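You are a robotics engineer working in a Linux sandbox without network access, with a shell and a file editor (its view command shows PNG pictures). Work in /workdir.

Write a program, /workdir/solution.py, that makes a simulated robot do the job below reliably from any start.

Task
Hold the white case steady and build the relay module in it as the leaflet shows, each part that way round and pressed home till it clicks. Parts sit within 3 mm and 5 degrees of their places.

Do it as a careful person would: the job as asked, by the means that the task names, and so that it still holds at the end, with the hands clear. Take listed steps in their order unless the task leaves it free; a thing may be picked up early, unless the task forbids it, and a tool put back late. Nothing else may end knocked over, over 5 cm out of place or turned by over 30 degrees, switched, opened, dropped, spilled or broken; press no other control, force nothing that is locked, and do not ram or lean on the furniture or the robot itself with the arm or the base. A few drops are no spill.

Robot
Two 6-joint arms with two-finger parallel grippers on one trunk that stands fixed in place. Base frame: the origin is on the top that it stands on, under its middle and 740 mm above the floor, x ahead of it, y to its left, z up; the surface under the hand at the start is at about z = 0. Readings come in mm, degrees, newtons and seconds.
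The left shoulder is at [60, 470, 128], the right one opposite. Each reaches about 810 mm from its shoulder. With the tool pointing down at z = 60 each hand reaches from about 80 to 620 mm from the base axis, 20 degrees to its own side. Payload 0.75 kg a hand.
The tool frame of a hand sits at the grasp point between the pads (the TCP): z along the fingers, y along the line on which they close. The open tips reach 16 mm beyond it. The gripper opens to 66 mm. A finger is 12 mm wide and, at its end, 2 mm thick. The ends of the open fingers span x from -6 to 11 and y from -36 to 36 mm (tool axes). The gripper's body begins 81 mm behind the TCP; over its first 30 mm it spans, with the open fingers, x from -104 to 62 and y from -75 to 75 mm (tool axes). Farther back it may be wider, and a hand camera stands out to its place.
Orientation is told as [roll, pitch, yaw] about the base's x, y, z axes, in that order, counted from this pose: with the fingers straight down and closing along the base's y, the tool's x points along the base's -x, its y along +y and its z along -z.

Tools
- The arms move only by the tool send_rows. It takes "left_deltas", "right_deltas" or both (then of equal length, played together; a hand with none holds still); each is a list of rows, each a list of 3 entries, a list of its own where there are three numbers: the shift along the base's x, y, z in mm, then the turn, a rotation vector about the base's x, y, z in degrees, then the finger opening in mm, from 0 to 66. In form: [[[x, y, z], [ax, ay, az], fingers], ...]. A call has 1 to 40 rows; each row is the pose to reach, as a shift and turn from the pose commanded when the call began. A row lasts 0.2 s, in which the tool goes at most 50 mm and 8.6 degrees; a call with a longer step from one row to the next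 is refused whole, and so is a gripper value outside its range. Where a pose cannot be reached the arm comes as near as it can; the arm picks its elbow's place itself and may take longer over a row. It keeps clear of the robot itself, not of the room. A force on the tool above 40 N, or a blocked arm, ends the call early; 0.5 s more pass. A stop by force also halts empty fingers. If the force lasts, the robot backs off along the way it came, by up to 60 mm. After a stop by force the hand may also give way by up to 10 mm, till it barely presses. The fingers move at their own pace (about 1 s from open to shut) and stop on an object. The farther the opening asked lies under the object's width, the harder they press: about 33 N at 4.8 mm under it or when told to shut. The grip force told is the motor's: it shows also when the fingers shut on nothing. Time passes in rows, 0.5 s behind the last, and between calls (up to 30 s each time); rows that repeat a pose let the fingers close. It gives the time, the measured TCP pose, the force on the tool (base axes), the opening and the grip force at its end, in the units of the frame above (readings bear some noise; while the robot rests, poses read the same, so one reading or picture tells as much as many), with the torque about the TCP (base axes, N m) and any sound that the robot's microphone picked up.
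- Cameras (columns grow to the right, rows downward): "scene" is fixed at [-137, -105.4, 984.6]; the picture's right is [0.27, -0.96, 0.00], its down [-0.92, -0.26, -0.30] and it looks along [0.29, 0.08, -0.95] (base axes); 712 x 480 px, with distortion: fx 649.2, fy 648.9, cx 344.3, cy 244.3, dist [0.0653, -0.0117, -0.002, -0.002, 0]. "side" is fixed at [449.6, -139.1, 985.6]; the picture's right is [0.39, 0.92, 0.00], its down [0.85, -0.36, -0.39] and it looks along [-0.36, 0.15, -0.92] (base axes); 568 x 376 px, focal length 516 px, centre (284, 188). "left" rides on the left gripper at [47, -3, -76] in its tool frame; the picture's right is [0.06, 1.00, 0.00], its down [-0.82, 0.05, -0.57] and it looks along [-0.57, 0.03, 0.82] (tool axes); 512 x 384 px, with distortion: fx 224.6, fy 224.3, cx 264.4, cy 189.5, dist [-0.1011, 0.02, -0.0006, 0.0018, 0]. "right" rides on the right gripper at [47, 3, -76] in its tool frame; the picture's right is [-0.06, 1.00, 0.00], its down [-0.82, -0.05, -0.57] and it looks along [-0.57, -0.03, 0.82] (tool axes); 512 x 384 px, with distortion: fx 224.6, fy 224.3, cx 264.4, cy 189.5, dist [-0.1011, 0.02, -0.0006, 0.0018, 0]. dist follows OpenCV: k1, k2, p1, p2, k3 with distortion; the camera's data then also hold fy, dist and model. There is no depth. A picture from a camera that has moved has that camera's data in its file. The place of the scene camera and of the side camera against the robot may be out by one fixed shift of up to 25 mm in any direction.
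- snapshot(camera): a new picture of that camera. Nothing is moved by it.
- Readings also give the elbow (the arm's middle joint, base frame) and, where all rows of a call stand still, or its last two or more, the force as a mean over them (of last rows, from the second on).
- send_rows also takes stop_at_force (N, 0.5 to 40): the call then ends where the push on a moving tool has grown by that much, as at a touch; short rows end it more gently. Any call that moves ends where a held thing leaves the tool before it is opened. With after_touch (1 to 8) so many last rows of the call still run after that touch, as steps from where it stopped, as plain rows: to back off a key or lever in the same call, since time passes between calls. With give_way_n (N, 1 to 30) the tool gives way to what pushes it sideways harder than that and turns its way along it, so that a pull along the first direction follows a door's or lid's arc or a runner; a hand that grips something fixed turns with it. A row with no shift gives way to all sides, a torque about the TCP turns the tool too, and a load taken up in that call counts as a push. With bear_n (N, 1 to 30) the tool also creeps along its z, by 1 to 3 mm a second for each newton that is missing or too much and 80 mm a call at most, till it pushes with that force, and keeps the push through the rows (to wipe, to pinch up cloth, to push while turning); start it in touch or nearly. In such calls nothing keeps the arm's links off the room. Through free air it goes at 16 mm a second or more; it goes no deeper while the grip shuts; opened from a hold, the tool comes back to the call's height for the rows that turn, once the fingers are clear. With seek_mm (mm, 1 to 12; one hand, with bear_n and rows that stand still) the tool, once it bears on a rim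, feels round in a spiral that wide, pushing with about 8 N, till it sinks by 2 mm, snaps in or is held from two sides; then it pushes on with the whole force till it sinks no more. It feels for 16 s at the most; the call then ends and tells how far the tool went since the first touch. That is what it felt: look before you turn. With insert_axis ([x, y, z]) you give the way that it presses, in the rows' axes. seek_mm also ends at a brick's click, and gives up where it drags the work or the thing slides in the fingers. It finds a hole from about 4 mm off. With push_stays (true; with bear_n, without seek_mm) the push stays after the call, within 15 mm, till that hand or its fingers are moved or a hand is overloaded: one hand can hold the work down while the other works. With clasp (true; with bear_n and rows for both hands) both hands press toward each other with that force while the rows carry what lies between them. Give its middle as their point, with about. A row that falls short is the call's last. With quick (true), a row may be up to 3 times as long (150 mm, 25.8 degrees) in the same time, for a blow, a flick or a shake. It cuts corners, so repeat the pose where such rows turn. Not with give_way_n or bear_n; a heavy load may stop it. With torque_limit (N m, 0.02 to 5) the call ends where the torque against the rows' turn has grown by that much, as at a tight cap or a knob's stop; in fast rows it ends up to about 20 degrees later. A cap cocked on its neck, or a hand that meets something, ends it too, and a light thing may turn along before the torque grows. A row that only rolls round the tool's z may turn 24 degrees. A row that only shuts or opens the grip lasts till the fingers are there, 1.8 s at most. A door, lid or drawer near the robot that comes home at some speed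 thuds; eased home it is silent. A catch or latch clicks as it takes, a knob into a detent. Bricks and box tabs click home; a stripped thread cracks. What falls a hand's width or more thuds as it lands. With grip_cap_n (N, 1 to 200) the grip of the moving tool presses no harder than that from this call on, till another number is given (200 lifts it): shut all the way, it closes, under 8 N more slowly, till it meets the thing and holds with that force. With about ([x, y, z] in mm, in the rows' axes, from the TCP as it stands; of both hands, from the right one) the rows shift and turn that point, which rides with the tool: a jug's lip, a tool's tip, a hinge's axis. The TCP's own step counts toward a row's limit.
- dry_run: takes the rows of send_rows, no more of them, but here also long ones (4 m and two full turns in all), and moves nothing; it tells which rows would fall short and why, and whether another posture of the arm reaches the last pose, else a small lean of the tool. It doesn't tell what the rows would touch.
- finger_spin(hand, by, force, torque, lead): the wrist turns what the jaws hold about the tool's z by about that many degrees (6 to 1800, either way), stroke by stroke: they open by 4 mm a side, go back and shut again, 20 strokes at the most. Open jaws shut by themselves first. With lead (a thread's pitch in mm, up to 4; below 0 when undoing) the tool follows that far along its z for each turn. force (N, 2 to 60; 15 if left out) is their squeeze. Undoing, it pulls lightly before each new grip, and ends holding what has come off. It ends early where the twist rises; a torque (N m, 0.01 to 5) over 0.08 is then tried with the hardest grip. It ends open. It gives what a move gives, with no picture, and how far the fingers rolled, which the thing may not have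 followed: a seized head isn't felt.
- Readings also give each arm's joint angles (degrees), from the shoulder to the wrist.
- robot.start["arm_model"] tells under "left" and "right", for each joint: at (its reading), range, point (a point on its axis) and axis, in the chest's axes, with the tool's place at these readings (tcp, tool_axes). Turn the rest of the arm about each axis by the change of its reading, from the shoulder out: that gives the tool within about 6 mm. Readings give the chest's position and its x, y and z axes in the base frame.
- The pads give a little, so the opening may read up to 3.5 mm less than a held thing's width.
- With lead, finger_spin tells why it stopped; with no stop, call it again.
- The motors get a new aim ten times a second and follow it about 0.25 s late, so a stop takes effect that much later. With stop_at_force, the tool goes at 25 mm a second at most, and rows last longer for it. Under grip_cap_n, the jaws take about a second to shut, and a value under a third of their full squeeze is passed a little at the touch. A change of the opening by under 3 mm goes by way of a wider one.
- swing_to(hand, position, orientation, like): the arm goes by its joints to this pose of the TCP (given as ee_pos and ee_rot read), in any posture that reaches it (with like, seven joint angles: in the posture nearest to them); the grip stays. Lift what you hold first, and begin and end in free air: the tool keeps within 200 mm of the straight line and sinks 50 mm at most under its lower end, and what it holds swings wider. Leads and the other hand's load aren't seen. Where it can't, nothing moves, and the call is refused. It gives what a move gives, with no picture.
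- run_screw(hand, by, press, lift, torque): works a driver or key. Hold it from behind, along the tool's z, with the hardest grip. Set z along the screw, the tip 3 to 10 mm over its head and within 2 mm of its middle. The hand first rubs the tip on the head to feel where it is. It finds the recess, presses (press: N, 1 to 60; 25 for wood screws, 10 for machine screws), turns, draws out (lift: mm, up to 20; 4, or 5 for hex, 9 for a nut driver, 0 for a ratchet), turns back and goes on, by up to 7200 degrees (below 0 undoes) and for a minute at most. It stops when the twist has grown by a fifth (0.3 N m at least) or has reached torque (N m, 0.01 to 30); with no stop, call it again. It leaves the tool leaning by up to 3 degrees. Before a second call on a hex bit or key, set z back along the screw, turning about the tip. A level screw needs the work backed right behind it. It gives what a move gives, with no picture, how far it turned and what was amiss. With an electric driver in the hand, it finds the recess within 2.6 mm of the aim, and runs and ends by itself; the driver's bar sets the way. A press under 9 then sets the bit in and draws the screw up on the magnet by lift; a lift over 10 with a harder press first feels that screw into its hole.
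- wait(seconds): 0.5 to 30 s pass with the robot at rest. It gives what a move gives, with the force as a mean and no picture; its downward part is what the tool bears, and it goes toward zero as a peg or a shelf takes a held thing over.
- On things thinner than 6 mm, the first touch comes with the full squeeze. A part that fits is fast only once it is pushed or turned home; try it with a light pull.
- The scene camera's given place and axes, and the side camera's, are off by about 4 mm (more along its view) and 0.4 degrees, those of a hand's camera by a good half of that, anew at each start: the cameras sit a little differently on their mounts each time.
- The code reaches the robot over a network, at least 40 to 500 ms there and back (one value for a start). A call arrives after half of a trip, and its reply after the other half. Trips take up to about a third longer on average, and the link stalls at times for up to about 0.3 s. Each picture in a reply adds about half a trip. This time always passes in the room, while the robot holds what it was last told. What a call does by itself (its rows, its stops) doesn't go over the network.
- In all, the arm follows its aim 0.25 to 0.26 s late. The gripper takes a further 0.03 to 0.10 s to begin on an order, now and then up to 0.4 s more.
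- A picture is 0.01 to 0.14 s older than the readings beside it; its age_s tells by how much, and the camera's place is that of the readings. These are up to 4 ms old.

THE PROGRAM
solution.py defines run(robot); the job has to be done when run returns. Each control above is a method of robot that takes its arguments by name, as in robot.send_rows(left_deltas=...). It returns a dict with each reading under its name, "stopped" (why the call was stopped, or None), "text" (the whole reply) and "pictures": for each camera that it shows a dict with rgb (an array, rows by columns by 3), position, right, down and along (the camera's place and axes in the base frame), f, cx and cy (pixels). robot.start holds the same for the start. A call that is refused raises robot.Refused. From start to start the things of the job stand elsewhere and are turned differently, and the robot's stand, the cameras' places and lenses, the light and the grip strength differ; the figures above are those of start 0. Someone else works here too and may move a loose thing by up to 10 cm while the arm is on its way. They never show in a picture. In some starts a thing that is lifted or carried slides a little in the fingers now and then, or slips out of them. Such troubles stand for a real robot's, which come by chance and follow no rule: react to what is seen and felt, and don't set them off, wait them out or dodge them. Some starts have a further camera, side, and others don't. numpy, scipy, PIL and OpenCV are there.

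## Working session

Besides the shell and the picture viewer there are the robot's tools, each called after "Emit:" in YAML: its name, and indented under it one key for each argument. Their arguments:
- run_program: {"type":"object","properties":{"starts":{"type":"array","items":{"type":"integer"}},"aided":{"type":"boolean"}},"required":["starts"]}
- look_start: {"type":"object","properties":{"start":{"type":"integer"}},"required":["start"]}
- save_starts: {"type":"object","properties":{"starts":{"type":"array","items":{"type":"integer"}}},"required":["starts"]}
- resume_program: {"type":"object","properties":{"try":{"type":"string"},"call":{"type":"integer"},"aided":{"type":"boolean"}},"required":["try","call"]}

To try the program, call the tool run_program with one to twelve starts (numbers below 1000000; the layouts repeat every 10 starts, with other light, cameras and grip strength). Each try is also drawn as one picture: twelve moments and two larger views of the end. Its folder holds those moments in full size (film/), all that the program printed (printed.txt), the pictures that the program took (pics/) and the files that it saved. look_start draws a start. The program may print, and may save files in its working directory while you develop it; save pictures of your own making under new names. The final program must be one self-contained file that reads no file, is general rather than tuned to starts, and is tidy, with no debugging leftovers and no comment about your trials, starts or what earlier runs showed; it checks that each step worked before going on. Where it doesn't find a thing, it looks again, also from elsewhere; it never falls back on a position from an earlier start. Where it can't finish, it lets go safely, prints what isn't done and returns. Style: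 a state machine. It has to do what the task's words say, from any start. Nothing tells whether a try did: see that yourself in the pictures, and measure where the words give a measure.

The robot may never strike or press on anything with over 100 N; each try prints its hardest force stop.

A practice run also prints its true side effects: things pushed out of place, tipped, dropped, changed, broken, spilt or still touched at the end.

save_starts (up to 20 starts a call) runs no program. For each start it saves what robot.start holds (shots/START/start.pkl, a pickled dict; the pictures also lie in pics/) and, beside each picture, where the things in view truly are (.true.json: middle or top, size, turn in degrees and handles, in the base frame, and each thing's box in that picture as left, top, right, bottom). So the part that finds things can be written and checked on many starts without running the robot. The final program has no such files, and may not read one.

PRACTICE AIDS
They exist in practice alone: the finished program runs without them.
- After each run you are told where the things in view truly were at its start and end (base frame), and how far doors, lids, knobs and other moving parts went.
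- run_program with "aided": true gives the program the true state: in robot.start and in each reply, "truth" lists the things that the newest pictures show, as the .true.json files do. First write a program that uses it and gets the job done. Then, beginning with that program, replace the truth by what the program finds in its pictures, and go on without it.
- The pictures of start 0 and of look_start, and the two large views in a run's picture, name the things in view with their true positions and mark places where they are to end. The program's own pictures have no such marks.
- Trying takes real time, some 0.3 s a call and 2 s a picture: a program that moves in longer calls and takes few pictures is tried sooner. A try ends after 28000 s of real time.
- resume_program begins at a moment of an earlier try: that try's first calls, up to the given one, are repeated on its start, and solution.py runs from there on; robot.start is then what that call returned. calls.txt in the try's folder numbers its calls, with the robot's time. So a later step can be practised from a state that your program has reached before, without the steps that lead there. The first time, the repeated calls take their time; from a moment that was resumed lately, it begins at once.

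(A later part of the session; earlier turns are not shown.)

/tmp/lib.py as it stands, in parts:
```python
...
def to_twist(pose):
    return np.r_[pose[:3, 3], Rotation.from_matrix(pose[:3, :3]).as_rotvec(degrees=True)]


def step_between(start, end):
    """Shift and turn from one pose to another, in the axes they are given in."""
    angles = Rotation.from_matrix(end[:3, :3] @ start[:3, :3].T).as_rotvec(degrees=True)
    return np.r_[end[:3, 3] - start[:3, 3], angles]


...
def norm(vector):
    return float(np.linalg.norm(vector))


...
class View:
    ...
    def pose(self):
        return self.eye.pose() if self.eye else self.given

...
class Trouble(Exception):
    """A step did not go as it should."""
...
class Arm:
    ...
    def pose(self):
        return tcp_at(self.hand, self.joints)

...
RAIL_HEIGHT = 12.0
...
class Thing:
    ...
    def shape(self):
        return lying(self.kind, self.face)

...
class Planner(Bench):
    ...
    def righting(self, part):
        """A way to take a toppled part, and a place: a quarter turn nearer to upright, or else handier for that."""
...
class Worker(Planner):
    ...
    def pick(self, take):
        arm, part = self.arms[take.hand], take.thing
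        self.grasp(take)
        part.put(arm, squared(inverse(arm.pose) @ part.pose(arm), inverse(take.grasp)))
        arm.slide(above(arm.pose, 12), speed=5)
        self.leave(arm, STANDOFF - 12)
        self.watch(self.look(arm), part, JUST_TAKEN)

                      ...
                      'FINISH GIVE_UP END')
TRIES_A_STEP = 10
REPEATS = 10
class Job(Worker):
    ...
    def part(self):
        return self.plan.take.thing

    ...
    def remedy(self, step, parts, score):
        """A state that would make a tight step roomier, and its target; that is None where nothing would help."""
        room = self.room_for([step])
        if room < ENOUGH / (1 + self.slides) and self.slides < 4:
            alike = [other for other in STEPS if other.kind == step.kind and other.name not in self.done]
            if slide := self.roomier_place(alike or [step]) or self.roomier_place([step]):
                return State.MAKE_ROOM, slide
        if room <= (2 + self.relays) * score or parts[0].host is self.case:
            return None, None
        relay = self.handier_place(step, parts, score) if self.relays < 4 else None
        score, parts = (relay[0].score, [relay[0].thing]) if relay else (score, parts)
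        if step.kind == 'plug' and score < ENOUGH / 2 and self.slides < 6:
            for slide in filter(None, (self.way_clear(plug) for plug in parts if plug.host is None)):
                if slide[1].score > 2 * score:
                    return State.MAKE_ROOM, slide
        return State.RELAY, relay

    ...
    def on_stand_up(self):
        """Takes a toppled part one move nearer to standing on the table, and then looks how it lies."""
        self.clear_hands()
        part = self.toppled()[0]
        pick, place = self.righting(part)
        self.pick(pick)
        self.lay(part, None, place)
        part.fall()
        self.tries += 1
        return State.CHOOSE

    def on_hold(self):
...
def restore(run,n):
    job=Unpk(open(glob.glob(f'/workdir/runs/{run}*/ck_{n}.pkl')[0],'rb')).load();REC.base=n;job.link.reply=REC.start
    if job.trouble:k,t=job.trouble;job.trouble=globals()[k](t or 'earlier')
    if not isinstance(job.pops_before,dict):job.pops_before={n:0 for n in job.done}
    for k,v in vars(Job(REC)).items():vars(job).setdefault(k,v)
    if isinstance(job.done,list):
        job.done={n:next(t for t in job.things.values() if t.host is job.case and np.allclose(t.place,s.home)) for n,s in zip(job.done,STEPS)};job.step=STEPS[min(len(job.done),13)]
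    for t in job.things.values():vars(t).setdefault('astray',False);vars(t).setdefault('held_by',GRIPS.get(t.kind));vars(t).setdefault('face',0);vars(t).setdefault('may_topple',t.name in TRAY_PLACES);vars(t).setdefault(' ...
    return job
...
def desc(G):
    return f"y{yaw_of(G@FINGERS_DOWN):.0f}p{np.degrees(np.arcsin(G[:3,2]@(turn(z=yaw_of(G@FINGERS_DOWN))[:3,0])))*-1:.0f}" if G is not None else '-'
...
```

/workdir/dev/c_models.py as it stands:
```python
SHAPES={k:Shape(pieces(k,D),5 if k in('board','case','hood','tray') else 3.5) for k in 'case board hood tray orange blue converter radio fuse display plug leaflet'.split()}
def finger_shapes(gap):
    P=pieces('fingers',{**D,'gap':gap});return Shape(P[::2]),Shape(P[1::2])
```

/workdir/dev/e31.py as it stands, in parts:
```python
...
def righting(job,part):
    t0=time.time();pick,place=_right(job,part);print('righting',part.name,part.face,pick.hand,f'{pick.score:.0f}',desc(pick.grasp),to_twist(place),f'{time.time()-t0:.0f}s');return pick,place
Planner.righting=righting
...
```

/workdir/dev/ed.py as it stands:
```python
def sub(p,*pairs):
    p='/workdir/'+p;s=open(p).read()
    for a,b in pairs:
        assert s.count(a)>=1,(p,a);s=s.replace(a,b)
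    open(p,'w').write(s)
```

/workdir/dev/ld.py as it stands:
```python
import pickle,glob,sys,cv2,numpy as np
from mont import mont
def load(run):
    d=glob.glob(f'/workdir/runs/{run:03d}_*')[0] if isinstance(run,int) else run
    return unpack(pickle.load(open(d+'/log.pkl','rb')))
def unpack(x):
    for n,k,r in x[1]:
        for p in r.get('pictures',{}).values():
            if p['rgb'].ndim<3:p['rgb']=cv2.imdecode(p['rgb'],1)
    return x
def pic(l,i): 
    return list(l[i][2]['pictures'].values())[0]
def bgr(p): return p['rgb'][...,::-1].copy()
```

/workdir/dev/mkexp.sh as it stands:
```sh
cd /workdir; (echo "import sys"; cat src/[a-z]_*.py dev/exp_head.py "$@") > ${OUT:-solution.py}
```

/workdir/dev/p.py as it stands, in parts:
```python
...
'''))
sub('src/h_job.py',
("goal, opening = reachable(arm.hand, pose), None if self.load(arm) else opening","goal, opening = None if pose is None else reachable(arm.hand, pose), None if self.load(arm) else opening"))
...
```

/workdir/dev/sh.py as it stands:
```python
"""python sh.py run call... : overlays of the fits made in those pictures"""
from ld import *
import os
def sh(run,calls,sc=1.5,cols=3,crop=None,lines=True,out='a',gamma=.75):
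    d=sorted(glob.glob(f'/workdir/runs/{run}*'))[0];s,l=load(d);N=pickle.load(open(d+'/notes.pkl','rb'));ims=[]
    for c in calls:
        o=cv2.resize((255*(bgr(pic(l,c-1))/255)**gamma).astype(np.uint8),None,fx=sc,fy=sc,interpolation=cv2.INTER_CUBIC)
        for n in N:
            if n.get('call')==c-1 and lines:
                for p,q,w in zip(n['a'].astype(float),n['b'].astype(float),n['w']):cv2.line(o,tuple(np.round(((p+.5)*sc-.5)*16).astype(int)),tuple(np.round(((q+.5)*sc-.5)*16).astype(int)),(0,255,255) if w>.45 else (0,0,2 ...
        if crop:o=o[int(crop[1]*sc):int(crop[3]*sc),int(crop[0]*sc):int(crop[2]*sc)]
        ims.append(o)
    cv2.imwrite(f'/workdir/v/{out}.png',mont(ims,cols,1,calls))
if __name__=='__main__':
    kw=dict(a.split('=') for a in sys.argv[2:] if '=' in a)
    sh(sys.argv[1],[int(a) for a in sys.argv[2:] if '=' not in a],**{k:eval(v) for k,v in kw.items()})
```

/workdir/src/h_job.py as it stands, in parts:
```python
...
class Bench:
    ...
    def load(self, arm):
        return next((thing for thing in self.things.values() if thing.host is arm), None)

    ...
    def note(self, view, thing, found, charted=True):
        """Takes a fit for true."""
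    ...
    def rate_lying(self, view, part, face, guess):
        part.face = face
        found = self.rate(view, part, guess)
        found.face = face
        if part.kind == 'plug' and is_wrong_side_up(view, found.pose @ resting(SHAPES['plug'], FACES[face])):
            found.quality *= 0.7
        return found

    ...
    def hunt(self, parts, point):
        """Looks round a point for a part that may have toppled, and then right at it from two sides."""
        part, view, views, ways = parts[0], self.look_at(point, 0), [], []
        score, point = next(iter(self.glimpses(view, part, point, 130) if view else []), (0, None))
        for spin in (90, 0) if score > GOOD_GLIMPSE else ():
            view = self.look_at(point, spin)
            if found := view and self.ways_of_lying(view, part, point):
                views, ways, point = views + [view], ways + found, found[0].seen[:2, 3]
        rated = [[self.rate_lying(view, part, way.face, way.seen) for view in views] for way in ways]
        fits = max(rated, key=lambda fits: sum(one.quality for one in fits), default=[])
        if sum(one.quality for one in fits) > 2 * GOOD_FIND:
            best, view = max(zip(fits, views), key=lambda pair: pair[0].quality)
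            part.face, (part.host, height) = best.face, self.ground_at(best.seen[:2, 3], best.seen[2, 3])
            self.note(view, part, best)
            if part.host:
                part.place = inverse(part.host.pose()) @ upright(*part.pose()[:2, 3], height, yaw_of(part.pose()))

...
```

```bash
cd /workdir && grep -v "every row" runs/058_start106/trace.txt | awk '/hunt 239/{f=1} f{print; n++} n>22{exit}' | cut -c1-170;  grep -v "every row" runs/058_start106/trace.txt | grep -B60 "hunt 239" | grep rate | sort -k6 -r | head -8; cat src/i_plan.py; grep -c "every row" runs/058_start10*/trace.txt
```

```text
hunt 239 fuse [ 103.6 -124.4] (0, None, array([ 110.5, -123.8,   13.8])) []
 chart [-0.8  0.2  0.1 -0.5  3.5 -1.9  0.9  0.2  0.   0.6 -1.2 -1.3] [  7.8 -11.5  -0.6] [('tray', 236, -233, -88), ('case', 182, 32, -66), ('hood', 190, 259, -120), ('le
CK 239 (239) CHOOSE fuse 473s
  ! 289 ["right hand would fall short: row 1 (row 1: the arm would meet the robot's body; short by 5.0 mm and 2.0 degrees; no clear posture reaches the last pose from her
  ! 293 ["right hand would fall short: row 1 (row 1: the arm would meet the robot's body; short by 6.0 mm and 3.0 degrees; no clear posture reaches the last pose from her
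  ! 323 ["right hand would fall short: row 1 (row 1: the arm would meet the robot's body; short by 11.0 mm and 2.0 degrees; no clear posture reaches the last pose from he
  ! 325 ["right hand would fall short: row 1 (row 1: the arm would meet the robot's body; short by 5.0 mm and 1.0 degrees; no clear posture reaches the last pose from her
  ! 343 ["right hand would fall short: row 1 (row 1: the arm would meet the robot's body; short by 8.0 mm and 2.0 degrees; no clear posture reaches the last pose from her
  ! 345 ["right hand would fall short: row 1 (row 1: the arm would meet the robot's body; short by 5.0 mm and 1.0 degrees; no clear posture reaches the last pose from her
  ! 385 ["right hand would fall short: row 1 (row 1: the arm would meet the robot's body; short by 5.0 mm and 2.0 degrees; no clear posture reaches the last pose from her
  ! 409 ["right hand would fall short: row 1 (row 1: the arm would meet the robot's body; short by 11.0 mm and 2.0 degrees; no clear posture reaches the last pose from he
  ! 411 ["right hand would fall short: row 1 (row 1: the arm would meet the robot's body; short by 5.0 mm and 1.0 degrees; no clear posture reaches the last pose from her
  ! 451 ["right hand would fall short: row 1 (row 1: the arm would meet the robot's body; short by 9.0 mm and 7.0 degrees; no clear posture reaches the last pose from her
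  ! 453 ["right hand would fall short: row 1 (row 1: the arm would meet the robot's body; short by 4.0 mm and 3.0 degrees; no clear posture reaches the last pose from her
  ! 491 ["right hand would fall short: row 1 (row 1: the arm would meet the robot's body; short by 9.0 mm and 7.0 degrees; no clear posture reaches the last pose from her
  ! 493 ["right hand would fall short: row 1 (row 1: the arm would meet the robot's body; short by 4.0 mm and 3.0 degrees; no clear posture reaches the last pose from her
  ! 497 ["right hand would fall short: row 1 (row 1: the arm would meet the robot's body; short by 137.0 mm and 10.0 degrees; another posture of the arm reaches the last 
  ! 499 ["right hand would fall short: row 1 (row 1: the arm would meet the robot's body; short by 138.0 mm and 12.0 degrees; another posture of the arm reaches the last 
  ! 500 ["right hand would fall short: row 1 (row 1: the arm would meet the robot's body; short by 106.0 mm and 13.0 degrees; another posture of the arm reaches the last 
  ! 501 ["right hand would fall short: row 1 (row 1: the arm would meet the robot's body; short by 138.0 mm and 15.0 degrees; another posture of the arm reaches the last 
  ! 502 ["right hand would fall short: row 1 (row 1: the arm would meet the robot's body; short by 109.0 mm and 14.0 degrees; another posture of the arm reaches the last 
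  ! 503 ["right hand would fall short: row 1 (row 1: the arm would meet the robot's body; short by 136.0 mm and 18.0 degrees; another posture of the arm reaches the last 
  ! 505 ["right hand would fall short: row 1 (row 1: the arm would meet the robot's body; short by 131.0 mm and 19.0 degrees; another posture of the arm reaches the last 
   rate 239 right fuse q 0.73 sup 0.84 at [ 110. -125.    0.] -94 tilt 0.4
   rate 239 right fuse q 0.71 sup 0.85 at [ 110. -125.    1.] 86 tilt 0.6
   rate 239 right fuse q 0.70 sup 0.83 at [ 111. -124.    1.] 90 tilt 2.2
   rate 239 right fuse q 0.70 sup 0.82 at [ 111. -124.    1.] -90 tilt 2.2
   rate 239 right fuse q 0.66 sup 0.79 at [ 112. -125.    1.] 179 tilt 1.0
   rate 239 right fuse q 0.66 sup 0.79 at [ 112. -125.    1.] 179 tilt 1.0
   rate 237 right fuse q 0.65 sup 0.75 at [ 111. -125.   -1.] 179 tilt 0.7
   rate 237 right fuse q 0.65 sup 0.75 at [ 111. -125.   -1.] 179 tilt 0.7
# ----------------------------------------------------------------------------
# Planning: the grasps and holds that leave both arms most room.
# ----------------------------------------------------------------------------

STANDOFF = 50.0
DOWN_PUSHES, PLUG_PUSHES = (6, 10, 14), (6, 9, 12, 15, 18, 21)
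ROOMY, ENOUGH = 16.0, 5.0
STEADINESS = (20, 42, 60), (0.2, 0.4, 1.0)  # by the elbow's angle: a stretched arm moves in jerks
CASE_SHIFTS = [(0, 0)] + [(r * np.cos(a), r * np.sin(a)) for r in (18, 33, 50, 68, 86)
                          for a in np.radians([0, -30, 30, -60, 60, -90, 90, 180])]
FEET = np.array([[0.0, 0, 0], [60, 470, 0], [60, -470, 0]])
CASE_TURNS = (0, -10, 10, -19, 19)
PINCH_LEANS = (-24, -36, 24, 32, 0)
SPARE_SPOTS = [(x, y) for x in (90, 140, 40, 190, 290) for y in (-130, -180, -230, -280, 130, 180, 230)]


def viewpoint(grasp):
    """Where the hand first looks at what it is going to grasp."""
    return above(grasp @ shift(z=-45), 18)


def way_in(grasp):
    return [grasp, above(grasp, STANDOFF), viewpoint(grasp)]


def way_along(first, last):
    """The poses of a hand that takes a thing, draws it over the table and lets go."""
    return way_in(first) + [first, last, above(last, STANDOFF)]


@dataclass
class Option:
    """One way for a hand to take a part or to hold the case."""
    score: float
    hand: str
    grip: Grip
    grasp: np.ndarray
    thing: Thing
    balls: np.ndarray    # the room that the arm takes meanwhile


@dataclass
class Plan:
    score: float = 0.0
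    take: Option = None
    hold: Option = None


def best_first(options):
    return sorted(options, key=lambda option: -option.score)


def paired(takes, holds):
    """The take and the hold that leave most room, also between the two arms."""
    best, takes = Plan(), best_first(takes)[:24]
    for hold in best_first(holds):
        for take in itertools.takewhile(lambda take: take.score * hold.score / ROOMY > best.score, takes):
            gap = min(1.5 * (ball_gaps(take.balls, hold.balls).min() + 2 - ARM_GAP), ROOMY)
            best = best_first([best, Plan(take.score * hold.score * gap / ROOMY ** 2, take, hold)])[0]
    return best


@contextmanager
def supposing(thing, place, host=None):
    """Lets a thing lie elsewhere, in thought."""
    real = thing.host, thing.place
    thing.host, thing.place = host, place
    try:
        yield
    finally:
        thing.host, thing.place = real


class Planner(Bench):
    def __init__(self, robot):
        super().__init__(robot)
        self.spurned, self.latest = [], None

    def times_spurned(self, grasp):
        return sum(np.allclose(grasp, other) for other in self.spurned)

    def weigh(self, hand, grip, thing, choices, shared=None, force=NO_FORCE):
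        """Scores choices of (grasp, cost, poses that it needs) by their least gap; fingers need less than the rest.

        The poses come in runs of three, within which the forearm should not roll over. The first so many poses
        are shared with the other arm; a force is made in the first one.
        """
        solved = [(grasp, cost, poses, postures) for grasp, cost, poses in choices
                  if len(postures := postures_for(hand, poses)) == len(poses)]
        if not solved:
            return []
        grasps, costs, poses, postures = map(np.array, zip(*solved))
        room, finger = Room(hand, HAND_BALLS, self.boxes([thing])), np.r_[TIP_BALLS, ROOT_BALLS]
        fingers = np.r_[both_fingers(finger, grip.width), both_fingers(finger, grip.opening)]
        balls, weights = placed(poses, fingers), np.where(fingers[:, 2] > -20, 8, 3)
        gaps = np.minimum(box_gaps(balls, room.boxes), ball_gaps(balls, room.balls) - 3) * weights
        to_limits = np.minimum(postures - JOINT_LOW, JOINT_HIGH - postures).min(axis=2)
        slack = np.minimum(np.abs(postures[..., 4]) - 8, to_limits - 3)
        clear = room.clearance(postures.reshape(-1, 6)).reshape(slack.shape)
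        aims = np.array([[joints + bend(hand, joints, force)] for joints in postures[:, 0]])
        as_read = np.concatenate([postures, aims], axis=1).reshape(-1, 6) - self.arms[hand].offsets
        to_post = ball_gaps(arm_balls(hand, as_read, HAND_BALLS), POST_BALLS).reshape(len(poses), -1).min(axis=1) - 1
        scores = np.minimum(np.min([gaps.min(axis=2), 2.5 * slack, clear], axis=(0, 2)), 2 * to_post).clip(0, ROOMY)
        rolls = np.ptp(postures[..., 3].reshape(len(poses), -1, 3), axis=2).max(axis=1)
        scores *= (1 - costs) * np.interp(postures[:, 0, 2], *STEADINESS) * np.where(rolls > 90, 0.4, 1)
        options = []
        for score, grasp, joints, aim in zip(scores, grasps, postures, aims):
            if score > 0:
                taken = arm_balls(hand, np.r_[joints[:shared], aim], hand_balls(grip.opening)).reshape(-1, 4)
                taken = taken[np.linalg.norm(taken[:, :2] - self.case.pose()[:2, 3], axis=1) < 280]
                score *= 0.4 ** self.times_spurned(grasp)
                options.append(Option(score, hand, grip, grasp, thing, taken))
        return best_first(options)

    def leeway(self, option):
        """How freely the robot, which keeps its hands off its own feet, lets a hand take a thing where it lies."""
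        arm, pose, opening = self.arms[option.hand], option.thing.pose() @ option.grasp, option.grip.opening
        balls = placed(pose, hand_balls(opening))
        gap = min(box_gaps(balls, BASE_PLATES).min(), ball_gaps(balls, POST_BALLS[:2]).min() - 4)
        inward = unit(min(FEET - pose[:3, 3] * [1, 1, 0], key=norm)) + DOWN / 2
        for margin, share in ((8, 1.0), (3, 0.5), (0, 0.2)):
            tests = (arm.may_reach(above(shift(*margin * inward) @ pose, rise), opening) for rise in (30, 0))
            if gap > margin + 26 or (gap > margin - 10 and all(tests)):
                return share
        return 0.0

    def allowed(self, options):
        """The options that the robot allows, scored by their leeway, until enough of them have full leeway."""
        found, free = [], 0
        for option in best_first(options):
            share = self.leeway(option) if free < 12 else 0.0
            option.score, free = share * option.score, free + (share == 1)
            found += [option] * (share > 0)
        return best_first(found)

    def push(self, step):
        """The force that a step usually needs."""
        return (PLUG_PUSHES[3] if step.is_sideways else DOWN_PUSHES[1]) * self.case.pose()[:3, :3] @ step.axis

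    def takes(self, step, part=None):
        """Ways to bring a part home."""
        grip, case = GRIPS[step.kind], self.case.pose()
        before = case @ step.short_of_home(step.depth + 8)
        in_hand = part is not None and isinstance(part.host, Arm)
        choices = [(grasp, cost, [case @ step.home @ grasp, before @ grasp, above(before @ grasp, 35)]
                    + (way_in(part.pose() @ grasp) if part and not in_hand else []))
                   for grasp, cost in ([(inverse(part.place), 0)] if in_hand else grip.grasps())]
        options = self.weigh(step.hand, grip, part, choices, force=self.push(step))
        carried = [Thing(step.name, step.kind, above(before, height)).balls() for height in (0, 35)]
        for option in options:
            option.balls = np.concatenate([option.balls, *carried])
        return self.allowed(options) if part and not in_hand and part.root() is not self.case else options

    def reaches(self, part, grips):
        """Ways for either hand to take a part, only to lay it elsewhere."""
        options = []
        for hand, grip in itertools.product(HANDS, grips):
            choices = [(grasp, cost, way_in(part.pose() @ grasp)) for grasp, cost in grip.grasps()]
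            options += self.weigh(hand, grip, part, choices)
        return best_first(options)

    def picks(self, part, grips=None):
        picks = self.allowed(self.reaches(part, grips or [part.grip()]))
        if not picks and not grips and part.may_topple and not part.is_upright_plug:
            picks = self.allowed(self.reaches(part, [part.cross_grip()]))
        return picks[:6]

    def ear_holds(self, hand, place=None, force=NO_FORCE):
        """Ways to hold the case where it is, or to draw it to a place."""
        grip, here = GRIPS[hand + ' ear'], self.case.pose()
        choices = [(grasp, cost / 3, way_in(here @ grasp) if place is None else way_along(here @ grasp, place @ grasp))
                   for grasp, cost in grip.grasps()]
        return self.weigh(hand, grip, self.case, choices, 1, force)

    def holds(self, step):
        return self.ear_holds(OTHER[step.hand], force=-self.push(step) * step.is_sideways)

    def best_plan(self, step, parts):
        """The best plan for a step; the present hold is kept where it will do."""
        takes = [take for part in parts for take in self.takes(step, part)]
        if self.hold and self.hold.hand != step.hand and not step.is_sideways:
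            plan = paired(takes, [self.hold])
            if plan.score > 0.6 * self.hold.score:
                return plan
        return paired(takes, self.holds(step)) if takes else Plan()

    def is_clear(self, thing, margin):
        """Whether a thing, with what sits in it, keeps a margin from all else."""
        own = [other for other in self.known() if other.root() is thing]
        balls = np.concatenate([placed(other.pose() @ inverse(other.place), other.balls()) for other in own])
        fixed = np.r_[POST_BALLS, BASE_BALLS]
        return min(box_gaps(balls, BASE_PLATES + self.boxes(own)).min(), ball_gaps(balls, fixed).min()) > margin

    def room_for(self, steps, floor=0.0):
        """The least score that the case's place allows the steps; it stops counting at a floor."""
        least = ROOMY
        for step in steps:
            takes = self.takes(step) if least > floor else []
            least = min(least, paired(takes, self.holds(step)).score if takes and takes[0].score > floor else 0)
        return least

    def roomier_place(self, steps):
        """A place for the case near its first one where the steps have more room, and a hold to slide it there."""
        here, best, most = self.case.pose(), None, max(1.5 * self.room_for(steps), ENOUGH / 2)
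        places = [stepped(self.berth, np.array([x, y, 0, 0, 0, yaw])) for x, y in CASE_SHIFTS for yaw in CASE_TURNS]
        for place in sorted(places, key=lambda place: norm(step_between(here, place) * [1, 1, 1, 1, 1, 1.8])):
            if best and most > ENOUGH * (1.2 if self.is_astray(place) else 2):
                continue
            with supposing(self.case, place):
                score = self.room_for(steps, most) if self.is_clear(self.case, 10) else 0
            if score > most and (hold := self.sliding_hold(place)):
                best, most = (place, hold), 1.2 * score
        return best

    def sliding_hold(self, place):
        holds = [hold for hand in HANDS for hold in self.ear_holds(hand, place)]
        return best_first(holds)[0] if holds else None

    def is_astray(self, place):
        """Whether a place is too far from the case's first one to leave the case there."""
        step = step_between(self.berth, place)
        return norm(step[:2]) > 37 or abs(step[5]) > 23

    def way_back(self):
        """A free place for the case, nearer to its first one, and a hold to slide it there."""
        for share in (0.15, 0.3, 0.0, 0.45):
            place = stepped(self.berth, share * step_between(self.berth, self.case.pose()))
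            with supposing(self.case, place):
                is_free = self.is_clear(self.case, 5)
            if is_free and (hold := self.sliding_hold(place)):
                return place, hold
        return None

    def way_clear(self, plug):
        """A place to draw a plug to that is hemmed in, and a hold to pinch it by.

        The pinch takes what lies farthest from the robot's nearest foot, or else the plug's two ends.
        """
        here = plug.pose()
        outward = unit(min(here[:3, 3] - FEET, key=norm)) @ here[:3, :3]
        facing = np.degrees(np.arctan2(outward[1], outward[0]))
        grips = [Grip(24, 46, out * outward[:2], 1.5, (facing, facing + 180), PINCH_LEANS, 12) for out in (3, 6, 9)]
        grips.append(Grip(26, 38, (0, 0), 1.5, (0, 180), PINCH_LEANS, 12))
        for length, angle in itertools.product((65, 45, 25), (0, -40, 40, -80, 80)):
            place, holds = here @ shift(*apply(turn(z=angle), length * outward)), []
            with supposing(plug, place):
                is_free = self.is_clear(plug, length / 3)
            for hand, grip in itertools.product(HANDS, grips * bool(is_free)):
                choices = [(grasp, cost + (1 - cost) * (norm(grip.middle) / 10) ** 2, way_along(here @ grasp, place @ grasp))
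                           for grasp, cost in grip.grasps()]
                holds += self.weigh(hand, grip, plug, choices)
            if holds := self.allowed(holds):
                return place, holds[0]
        return None

    def free_places(self, part, attitude=np.eye(4)):
        """Where a part may be laid, as host and place, spot by spot: a plug on the fitted hood, or on the table."""
        hood, here, yaws = self.things['hood'], part.pose(), range(0, 360, 30)
        is_hood_free = hood.host is self.case and not any(plug.host is hood for plug in self.plugs)
        if part.is_upright_plug and is_hood_free:
            yield [(hood, upright(-22, 0, hood.shape.high[2], yaw)) for yaw in yaws]
        for spot in sorted(SPARE_SPOTS, key=lambda spot: norm(here[:2, 3] - spot)):
            places = []
            for place in [upright(*spot, 0, yaw_of(here) + yaw) @ attitude for yaw in yaws]:
                with supposing(part, place):
                    places += [(None, place)] * bool(self.is_clear(part, 30))
            yield places

    def laying(self, pick, host, place):
        """The score for laying a part down with the grasp that took it."""
        part = pick.thing
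        with supposing(part, place, host):
            options = self.weigh(pick.hand, pick.grip, part, [(pick.grasp, 0, way_in(part.pose() @ pick.grasp))])
        return options[0].score if options else 0.0

    def spare_place(self, part):
        """A place where the hand can lay what it holds."""
        pick = Option(ROOMY, part.host.hand, part.held_by, inverse(part.place), part, NO_BALLS)
        for places in self.free_places(part):
            best = max(places, key=lambda place: self.laying(pick, *place), default=None)
            if best and self.laying(pick, *best) > ENOUGH:
                return best
        raise Trouble(f'there is no room to lay the {part.name} down')

    def handier_place(self, step, parts, score):
        """A way to take one of the parts, the most awkward first, and a place from which it is easier to bring home."""
        holds, most, best = self.holds(step), 1.5 * score, None
        for picks in sorted(filter(None, map(self.picks, parts)), key=lambda picks: picks[0].score):
            part = picks[0].thing
            for places in self.free_places(part):
                for host, place in places:
                    with supposing(part, place, host):
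                        onward = paired(self.takes(step, part), holds).score
                    for pick in picks if onward > most else []:
                        score = onward * pick.score * self.laying(pick, host, place) / ROOMY ** 2
                        if score > most:
                            most, best = score, (pick, host, place)
                if best and most > 0.3 * picks[0].score * self.room_for([step]) / ROOMY:
                    break
            if best:
                return best
        return None

    def righting(self, part):
        """A way to take a toppled part, and a place: a quarter turn nearer to upright, or else handier for that."""
        steep = [part.grip((180,), (-50, -54, -45)), part.grip((0,), (40, 36, 45))]
        for is_turned in (False,) if part.host else (True, False):
            picks, best = self.picks(part, steep if is_turned else None), (0.0, None, None)
            attitude = resting(part.shape, QUARTER_TURN) if is_turned else np.eye(4)
            for places in self.free_places(part, attitude) if picks else ():
                for _, place in places:
                    with supposing(part, place):
                        onward = ROOMY if is_turned else max([0] + [way.score for way in self.reaches(part, steep)])
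                    for pick in picks if onward > ENOUGH else ():
                        score = onward * pick.score * self.laying(pick, None, place) / ROOMY ** 2
                        best = max(best, (score, pick, place), key=lambda way: way[0])
                if best[0] > 0.6 * picks[0].score:
                    break
            if best[0] > is_turned * ENOUGH:
                return best[1:]
        raise Trouble(f'there is no room to stand the {part.name} up')
runs/058_start100/trace.txt:50
runs/058_start101/trace.txt:127
runs/058_start102/trace.txt:0
runs/058_start103/trace.txt:191
runs/058_start104/trace.txt:34
runs/058_start105/trace.txt:20
runs/058_start106/trace.txt:2172
runs/058_start107/trace.txt:287
runs/058_start108/trace.txt:137
runs/058_start109/trace.txt:0
```

```bash
cd /workdir/dev && python - <<'E'
from sh import *
sh('058_start106',[237,239],sc=1.5,cols=2,lines=False)
E
```

```text
(no output)
```

View /workdir/v/a.png

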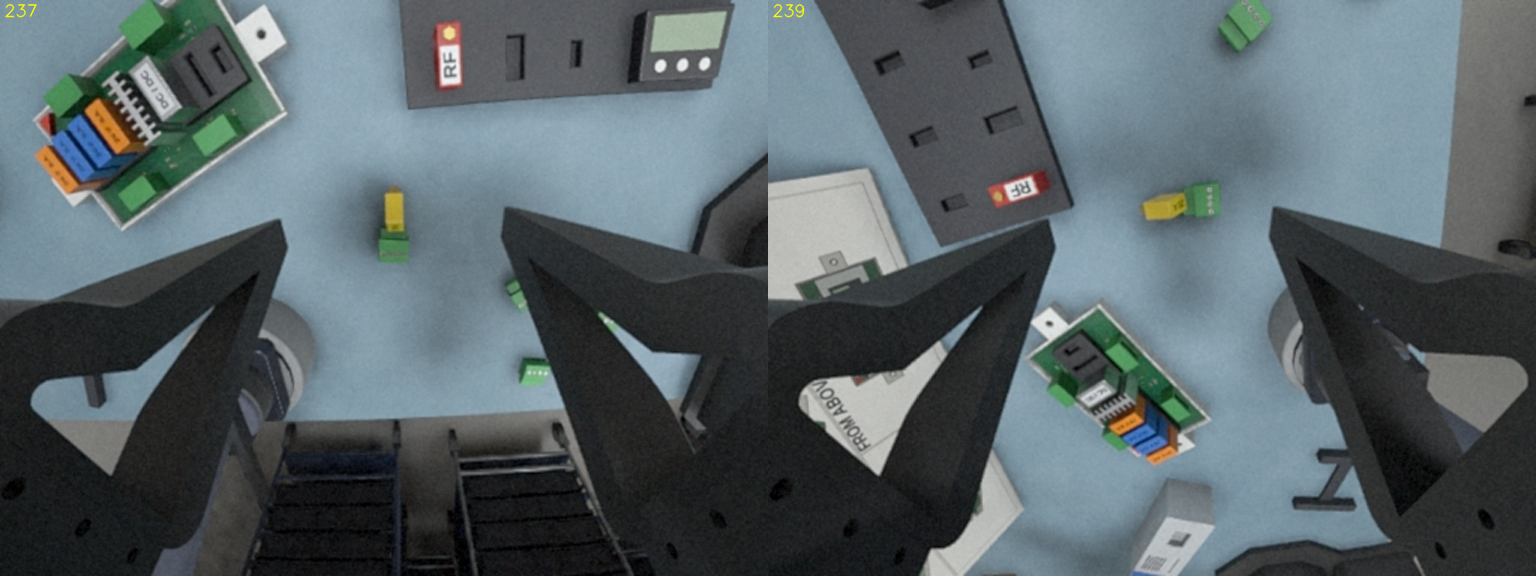

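```bash
cd /workdir && grep -v "every row\|would fall short" runs/058_start106/trace.txt | awk '/hunt 239/{f=1} f{print; n++} n>16{exit}' | cut -c1-170; cat src/g_things.py; sed -n 30,110p src/c_models.py | grep -n -i -A3 "fuse\|yellow\|converter"
```

```text
hunt 239 fuse [ 103.6 -124.4] (0, None, array([ 110.5, -123.8,   13.8])) []
 chart [-0.8  0.2  0.1 -0.5  3.5 -1.9  0.9  0.2  0.   0.6 -1.2 -1.3] [  7.8 -11.5  -0.6] [('tray', 236, -233, -88), ('case', 182, 32, -66), ('hood', 190, 259, -120), ('le
CK 239 (239) CHOOSE fuse 473s
  plan 4 take 4 fuse y0p-30 hold 15 y180p22 x (-89.3, 0)
CK 571 (571) HOLD fuse 525s
   rate 574 left case q 0.61 sup 0.78 at [185.  30.   0.] -65 tilt 0.4
   rate 574 left case q 0.60 sup 0.78 at [185.  30.  -0.] -65 tilt 0.4
   see 576 case sup 0.82 n 296 [-0.1 -0.2 -0.6 -0.1 -0.3  0. ] tilt 0.1 z -0.5
CK 579 (579) PICK fuse 536s
   rate 581 right fuse q 0.27 sup 0.43 at [ 113. -126.   -1.] 89 tilt 3.9
   rate 581 right fuse q 0.26 sup 0.39 at [ 113. -125.   -3.] 85 tilt 1.6
PICK: the fuse is not where it was
CK 581 (581) RECOVER fuse 541s
CK 585 (585) CHOOSE fuse 547s
  plan 4 take 4 fuse y0p-30 hold 15 y180p22 x (-89.3, 0)
CK 585 (585) FIND fuse 547s
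   rate 595 right fuse q 0.73 sup 0.84 at [ 110. -125.    0.] 90 tilt 0.2
# ----------------------------------------------------------------------------
# The things of the job, and the leaflet's steps.
# ----------------------------------------------------------------------------

DOWN, TO_BACK, TO_FRONT = np.array([0.0, 0, -1]), np.array([0.0, 1, 0]), np.array([0.0, -1, 0])
BOARD_Z = 8.0
SOCKET_Z = BOARD_Z + 4.4
HOOD_Z = BOARD_Z + 2.1
PLUG_Z = BOARD_Z + 7.5
RAIL_HEIGHT = 12.0

TRAY_PLACES = {'orange relay 1': (-71.2, 30), 'blue relay 1': (-23.2, 30), 'blue relay 2': (24.8, 30),
               'orange relay 2': (72.8, 30), 'radio': (-75, -30), 'converter': (-31, -30),
               'fuse': (7, -30), 'display': (67, -30)}


@dataclass(eq=False)
class Grip:
    """Where the fingers take a thing, in its frame."""
    width: float
    opening: float       # before and after the hold
    middle: tuple        # x and y of the pads
    tips_z: float
    yaws: tuple          # directions in which the hand may face
    pitches: tuple       # leans of the hand, the best first
    slack: float = 3.5   # by how much the width may be off

    def grasps(self):
        """Every grasp, with a small cost for being less handy."""
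        return [(grasp_pose(self, yaw, pitch), 0.03 * rank)
                for yaw in self.yaws for rank, pitch in enumerate(self.pitches)]

    def is_met_by(self, gap):
        return abs(gap - self.width + 1) < self.slack


@dataclass
class Step:
    """One part's way home, in the case's frame."""
    name: str
    kind: str
    hand: str
    home: np.ndarray
    axis: np.ndarray
    depth: float         # from meeting the rim to home

    @property
    def is_sideways(self):
        return self.axis is not DOWN

    @property
    def hides_case(self):
        return self.kind in ('board', 'hood')

    def short_of_home(self, gap):
        return shift(*-self.axis * gap) @ self.home


LEANS = (0, -6, -12, -18, -24, -30, -36, 8, 16, 24)
GRIPS = {
    'left ear': Grip(24, 44, (-89.3, 0), 4.0, (0, 180), (-45, -50, -40, -54, -34, -28, -22, 22, 28, 34)),
    'right ear': Grip(24, 44, (89.3, 0), 4.0, (180, 0), (-45, -50, -40, -54, -34, -28, -22, 22, 28, 34)),
    'board': Grip(14, 30, (5.6, 0), 14.0, (90, -90), LEANS + (30,)),
    'hood': Grip(56, 66, (0, 0), 26.0, (0, 180), LEANS + (30,)),
    'orange': Grip(29, 43, (0, 0), 16.5, (0, 180), LEANS),
    'blue': Grip(29, 43, (0, 0), 14.0, (0, 180), LEANS),
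    'converter': Grip(32, 46, (0, 0), 13.0, (0, 180), LEANS),
    'radio': Grip(32, 46, (0, 0), 14.0, (0, 180), LEANS),
    'fuse': Grip(22, 36, (0, 0), 13.0, (0, 180), LEANS),
    'display': Grip(38, 52, (0, 0), 9.5, (0, 180), LEANS),
    'plug': Grip(22, 36, (0, -5), 4.0, (90, -90), LEANS),
}
STEPS = (
    [Step('board', 'board', 'left', shift(z=BOARD_Z), DOWN, 14 - BOARD_Z)]
    + [Step(name, name.split()[0], 'right', shift(x, 0, SOCKET_Z), DOWN, 5.5)
       for name, x in (('orange relay 1', -63), ('blue relay 1', -46), ('blue relay 2', -29),
                       ('orange relay 2', -12), ('converter', 27), ('fuse', 63), ('radio', 46))]
    + [Step('hood', 'hood', 'left', shift(z=HOOD_Z), DOWN, 36),
       Step('display', 'display', 'right', shift(36, 0, HOOD_Z + 41.8), DOWN, 6.5)]
    + [Step('front left plug', 'plug', 'right', upright(-36, -47.3, PLUG_Z, 0), TO_BACK, 8),
       Step('front right plug', 'plug', 'left', upright(36, -47.3, PLUG_Z, 0), TO_BACK, 8),
       Step('back right plug', 'plug', 'left', upright(36, 47.3, PLUG_Z, 180), TO_FRONT, 8),
       Step('back left plug', 'plug', 'right', upright(-36, 47.3, PLUG_Z, 180), TO_FRONT, 8)])

BULKS = {
    'case': [(-80, 80, -46, 46, 0, 14), (-102, 102, -12, 12, 0, 14)],
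    'board': [(-76.5, 76.5, -42.5, 42.5, 0, 1.6), (-72.5, 71, -18, 18, 0, 10.1), (-1.4, 12.6, -20, 20, 0, 31.7)]
    + [(x - 13, x + 13, y - 7, y + 7, 0, 20.4) for x in (-36, 36) for y in (-35.5, 35.5)],
    'rails': [(-50, 50, -48, 48, 0, 12)],
}


def grasp_pose(grip, yaw, pitch):
    """The tool's pose in the thing's frame."""
    tool = pointing((0, 0, 0), yaw, pitch)
    pad, corners = apply(tool, [3.0, 0, 10]), apply(tool, [[-1.8, 0, 16], [8.4, 0, 16]])
    return shift(grip.middle[0] - pad[0], grip.middle[1] - pad[1], grip.tips_z - corners[:, 2].min()) @ tool


class Thing:
    """A thing lies by itself, sits in another, or is held by an arm: its host.

    A part that has toppled has the shape, and the frame, of the way it lies.
    """

    def __init__(self, name, kind, place=None, host=None):
        self.name, self.kind, self.face, self.may_topple = name, kind, 0, host is not None
        self.floor, self.held_by = RAIL_HEIGHT if kind == 'board' else 0.0, None
        self.put(host, place)

    @property
    def shape(self):
        return lying(self.kind, self.face)

    @property
    def is_upright_plug(self):
        return self.kind == 'plug' and not self.face

    def grip(self, yaws=(0, 180), pitches=LEANS):
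        if not self.face:
            return GRIPS[self.kind]
        (x, _, z), width = self.shape.pieces[0][1].mean(axis=(0, 1)), 2 * self.shape.high[1]
        return Grip(width, width + 14, (max(x, self.shape.low[0] + 10.5), 0), max(z - 7, 2.5), yaws, pitches)

    def cross_grip(self):
        width = 2 * self.shape.high[0]
        return Grip(width, width + 12, (0, 0), self.grip().tips_z, (90, -90), LEANS)

    def put(self, host, place):
        self.host, self.place = host, place
        self.seen, self.site, self.astray = {}, None, False

    def fall(self):
        """It has left the hand, and has to be looked for below it."""
        pose = self.pose()
        self.put(None, upright(*pose[:2, 3], 0, yaw_of(pose)))
        self.floor, self.astray, self.may_topple = 0.0, True, self.kind not in ('board', 'hood')

    def pose(self, arm=None):
        """Its pose; for an arm, as that arm's camera last saw it."""
        if isinstance(self.host, Thing):
            return self.host.pose(arm) @ self.place
        if self.host:
            return self.host.pose @ self.place
        return self.seen[arm].pose() if arm in self.seen else self.place

    def root(self):
        return self.host.root() if isinstance(self.host, Thing) else self

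    def bulk(self):
        if self.kind in BULKS:
            return [(np.array(b[::2], float), np.array(b[1::2], float)) for b in BULKS[self.kind]]
        return [(self.shape.low, self.shape.high)]

    def boxes(self):
        if self.kind == 'leaflet':
            sheet = self.pose() @ shift(0, -96, 0) @ turn(x=62)
            return [(sheet, np.array([-210.0, 0, -120]), np.array([210.0, 300, 0]))]
        return [(self.pose(), low, high) for low, high in self.bulk()]

    def balls(self):
        """Balls that fill it, in its host's frame."""
        found = []
        for low, high in self.bulk():
            radius = np.clip((high - low).min() / 2, 5, 12)
            inset = np.minimum(0.75 * radius, (high - low) / 2)
            ticks = [np.linspace(a, b, int(np.ceil((b - a) / 28)) + 1) for a, b in zip(low + inset, high - inset)]
            found += [[*centre, radius] for centre in itertools.product(*ticks)]
        return placed(self.place, np.array(found))
57:    'fuse': Shape(module_pieces((6, 11, 27.5), (3.2, 7.6), 'yellow', 'yellow'), 3.5),
58:    'converter': Shape(module_pieces((7.9, 15.9, 28.5), (5.5, 13), 'silver')
59-                       + [patch(-6, 6, -14, 14, 28.5, 'label')], 3.5),
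60-    'radio': Shape(module_pieces((5.9, 15.8, 31.5), (2.2, 13.5), 'red', 'gold')
61-                   + [patch(-5.6, 5.6, -14.9, 4.8, 31.5, 'label'), dot(0, 10.3, 3, 32, 'gold')], 3.5),
```

```bash
cd /workdir/dev && sed -n 228,260p ../runs/058_start109/calls.txt | tr '\n' ';'; python - <<'E'
from sh import *
s,l=load('/workdir/runs/058_start109')
print([(i+1,k['camera']) for i,(n,k,r) in enumerate(l) if n=='snapshot' and 220<i<292])
c=[i+1 for i,(n,k,r) in enumerate(l) if n=='snapshot' and k['camera']=='scene' and i>200][0]
sh('058_start109',[257,289],sc=1.2,cols=2,lines=False)
a=cv2.imread('/workdir/v/a.png');b=bgr(pic(l,c-1));b=cv2.resize(b,None,fx=a.shape[1]/b.shape[1]*.7,fy=a.shape[1]/b.shape[1]*.7)
o=np.zeros((a.shape[0]+b.shape[0],a.shape[1],3),np.uint8);o[:a.shape[0]]=a;o[a.shape[0]:,:b.shape[1]]=b;cv2.imwrite('/workdir/v/a.png',o)
E
```

```text
228 381.9 s send_rows;229 382.8 s swing_to;230 385.5 s send_rows;231 386.3 s send_rows;232 387.9 s send_rows;233 389.8 s send_rows;234 394.1 s send_rows;235 394.2 s snapshot;236 405.6 s send_rows;237 405.7 s snapshot;238 408.6 s send_rows;239 408.7 s snapshot;240 412.9 s send_rows;241 413.0 s snapshot;242 420.5 s send_rows;243 420.6 s snapshot;244 423.7 s send_rows;245 423.8 s snapshot;246 431.4 s send_rows;247 431.5 s snapshot;248 438.9 s send_rows;249 439.0 s snapshot;250 444.4 s send_rows;251 444.5 s snapshot;252 450.7 s send_rows;253 450.8 s snapshot;254 459.0 s send_rows;255 459.2 s snapshot;256 462.2 s send_rows;257 462.3 s snapshot;258 465.1 s send_rows;259 465.2 s snapshot;260 470.6 s send_rows;[(222, 'right'), (235, 'scene'), (237, 'right'), (239, 'right'), (241, 'right'), (243, 'left'), (245, 'left'), (247, 'left'), (249, 'right'), (251, 'right'), (253, 'right'), (255, 'left'), (257, 'left'), (259, 'right'),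 (261, 'right'), (263, 'right'), (265, 'left'), (267, 'left'), (269, 'left'), (271, 'left'), (273, 'left'), (275, 'left'), (277, 'right'), (279, 'right'), (281, 'right'), (283, 'left'), (285, 'right'), (287, 'right'), (289, 'right')]
```

View /workdir/v/a.png

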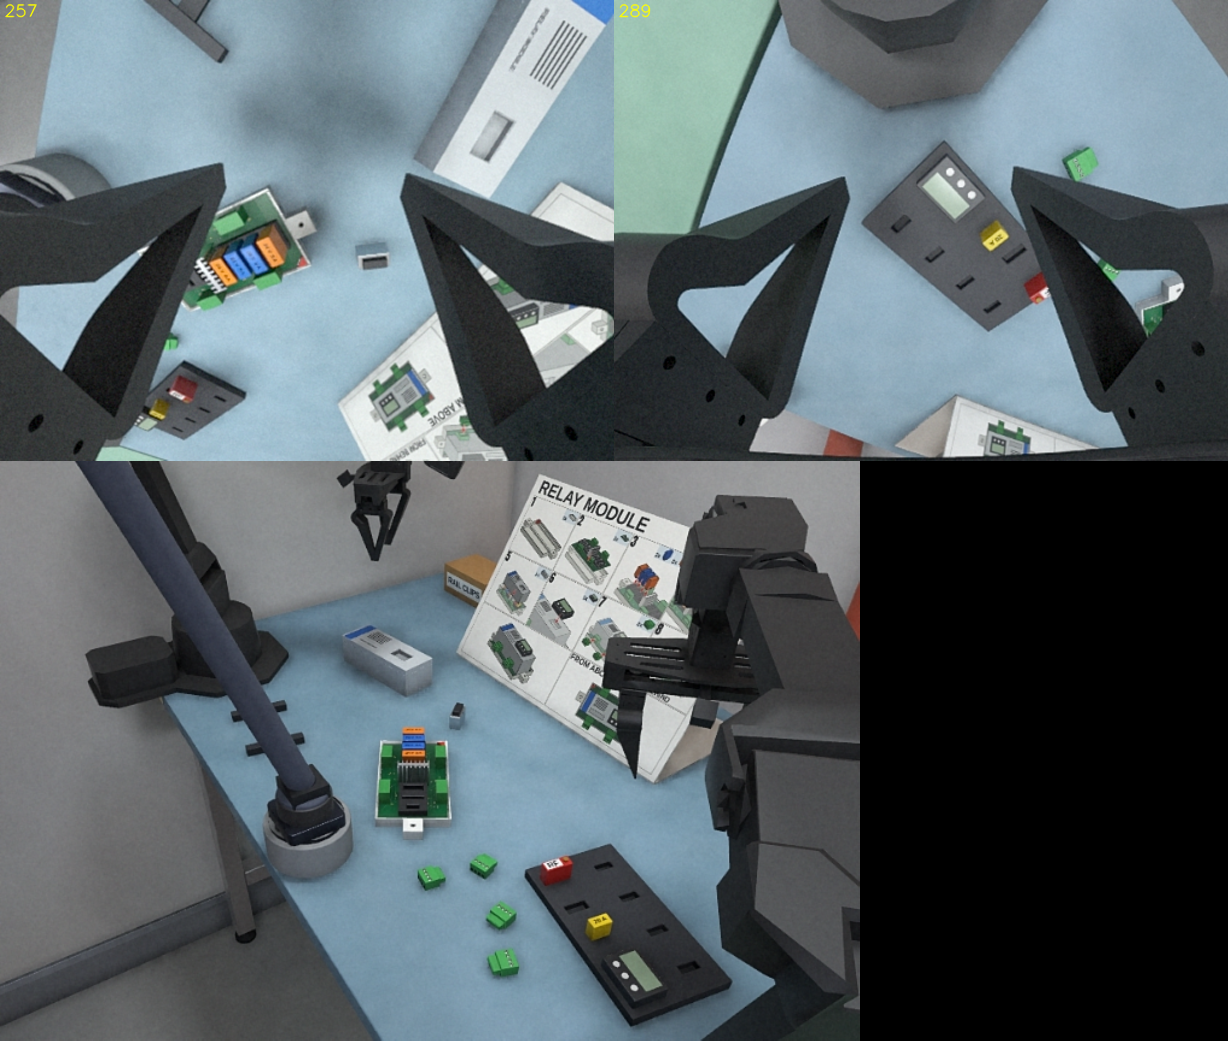

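```bash
cd /workdir/dev && python - <<'E'
from ed import sub
sub('src/g_things.py',
('''        self.floor, self.held_by = RAIL_HEIGHT if kind == 'board' else 0.0, None
''','''        self.floor, self.held_by = RAIL_HEIGHT if kind == 'board' else 0.0, None
        self.guesses = []  # the faces that it was thought to lie on since it fell
'''),
('''        self.floor, self.astray, self.may_topple = 0.0, True, self.kind not in ('board', 'hood')
''','''        self.floor, self.astray, self.guesses = 0.0, True, []
        self.may_topple = self.kind not in ('board', 'hood')
'''))
sub('src/h_job.py',
('''        found.face = face
        if part.kind''','''        found.face, found.quality = face, found.quality * 0.88 ** part.guesses.count(face)
        if part.kind'''),
('''            self.note(view, part, best)
            if part.host:''','''            part.guesses.append(best.face)
            self.note(view, part, best)
            if part.host:'''))
sub('src/i_plan.py',
('''        raise Trouble(f'there is no room to stand the {part.name} up')
''','''        return None, None
'''))
sub('src/k_job.py',
('''        pick, place = self.righting(part)
        self.pick(pick)
''','''        pick, place = self.righting(part)
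        if pick is None:
            for thing in [part] + [plug for plug in self.plugs if plug.host is None]:
                thing.astray = norm(step_between(part.pose(), thing.pose())[:2]) < 50
            raise Trouble(f'there is no room to stand the {part.name} up')
        self.pick(pick)
'''),
('TRIES_A_STEP = 10','TRIES_A_STEP = 14'))
sub('dev/exp_head.py',("vars(t).setdefault('astray',False);","vars(t).setdefault('astray',False);vars(t).setdefault('guesses',[]);"))
sub('dev/e31.py',("print('righting',part.name,part.face,pick.hand,f'{pick.score:.0f}',desc(pick.grasp),to_twist(place),f'{time.time()-t0:.0f}s')","pick and print('righting',part.name,part.face,pick.hand,f'{pick.score:.0f}',desc(pick.grasp),to_twist(place),f'{time.time()-t0:.0f}s')"))
E
OUT=/tmp/lib.py sh mkexp.sh; cat search_test.py; cat q2.py | head -40; cat dr_t.py; cat unused.py; awk 'length>120{print FILENAME":"FNR}' ../src/*.py
```

```text
import pickle,glob,json,time,sys
exec(open('/tmp/lib.py').read())
from mont import mont
def all_truth(st):
    T={}
    for f in glob.glob(f'/workdir/shots/{st}/pics/*.true.json')+glob.glob(f'/workdir/shots/{(st+10)%20}/pics/*.true.json'):
        for t in json.load(open(f))['things']:
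            if not any(u['name']==t['name'] and norm(np.subtract(u['centre'],t['centre']))<8 for u in T.values()):T[len(T)]=t
    return list(T.values())
class R:pass
def job_of(st):
    r=R();r.start=pickle.load(open(f'/workdir/shots/{st}/start.pkl','rb'));job=Job(r);from_truth(job,all_truth(st));return r,job
if __name__=='__main__':
  for st in map(int,sys.argv[1:]):
    r,job=job_of(st)
    for cam in('scene','side'):
        if cam not in r.start['pictures']:continue
        v=View(r.start['pictures'][cam]);t0=time.time();C=Colours(v,(),np.concatenate([POST_BALLS,BASE_BALLS]+[arm_balls(h,a.joints,hand_balls(66)) for h,a in job.arms.items()]));out=[]
        for k in('case','board','hood','tray','leaflet'):
            th=job.things[k];P=th.pose();G=job.group(th)
            c=candidates(C,G,shift(z=REST_HEIGHT.get(k,0)),(150,0) if k!='leaflet' else (450,0),(220,380) if k!='leaflet' else (170,220),np.arange(0,360,12.) if k!='leaflet' else np.arange(-132,-47,6.),3)
            e=[step_between(P,p) for s,p in c]
            out.append(f"{k[:4]} "+(f"{c[0][0]:.2f}/{c[1][0]:.2f} {e[0][0]:.0f},{e[0][1]:.0f},{e[0][5]:.0f}" if c else '-'))
        print(st,cam,' | '.join(out),f'{time.time()-t0:.1f}s',flush=True)
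from ld import *
import re
ims=[]
for st,cs in((53,(338,347)),(58,(353,))):
    s,l=load(f'/workdir/runs/040_start{st}')
    for c in cs:ims.append(cv2.resize((255*(bgr(pic(l,c-1))/255)**.8).astype(np.uint8)[20:130,170:360],None,fx=4.5,fy=4.5,interpolation=cv2.INTER_CUBIC))
N=pickle.load(open('/workdir/runs/040_start58/notes.pkl','rb'))
n=[n for n in N if n['kind']=='hood' and not n['held'] and l[n['call']][1]['camera']=='left'][-1]
im=bgr(pic(l,n['call']));ims.append(cv2.resize(im,(855,640))[:495])
cv2.imwrite('/workdir/v/a.png',mont(ims,2,1))
from dr_lib import *
import replay
replay.VERBOSE=0
ims=[];L=[]
for n in eval(sys.argv[1]):
    d=D[n];job,part,view=setup(d);pt=part.pose()[:2,3].copy();part.put(None,None);t0=time.time();out=[]
    for k in range(len(d['views'])):
        v=view(k);G=job.glimpses(v,part,*((pt,130) if v.eye.arm else TABLE))
        out.append(v.eye.source[:2]+' '+' '.join(f"{s:.2f}{'*' if norm(p-d['centre'][:2])<25 else ''}" for s,p in G[:3]))
    print(n,d['name'][:7],d['tilt'],d['ft'][0],f'{time.time()-t0:.0f}s',' | '.join(out),flush=True)
import ast,re,glob,sys,collections
src=''.join(open(f).read() for f in sorted(glob.glob('/workdir/src/[a-z]_*.py')))
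tree=ast.parse(src);loads=collections.Counter();stores=set()
for n in ast.walk(tree):
    if isinstance(n,ast.Name):(loads.update([n.id]) if isinstance(n.ctx,ast.Load) else stores.add(n.id))
    elif isinstance(n,ast.Attribute):(loads.update([n.attr]) if isinstance(n.ctx,ast.Load) else stores.add(n.attr))
    elif isinstance(n,(ast.FunctionDef,ast.ClassDef)):stores.add(n.name)
    elif isinstance(n,ast.alias):stores.add(n.name)
print('unused',[s for s in stores if not loads[s] and not s.startswith(('on_','_'))])
for f in ast.walk(tree):
    if isinstance(f,ast.FunctionDef):
        L={n.id for n in ast.walk(f) if isinstance(n,ast.Name) and isinstance(n.ctx,ast.Load)}
        S={n.id for n in ast.walk(f) if isinstance(n,ast.Name) and isinstance(n.ctx,ast.Store)}|{a.arg for a in f.args.args}
        u=S-L-{'_','self'}
        if u:print(f.name,u)
print('long',[(i+1,len(l)) for i,l in enumerate(src.split('\n')) if len(l)>120])
print(len(src.split('\n')),'lines')
../src/h_job.py:121
../src/h_job.py:128
../src/h_job.py:308
../src/i_plan.py:249
```

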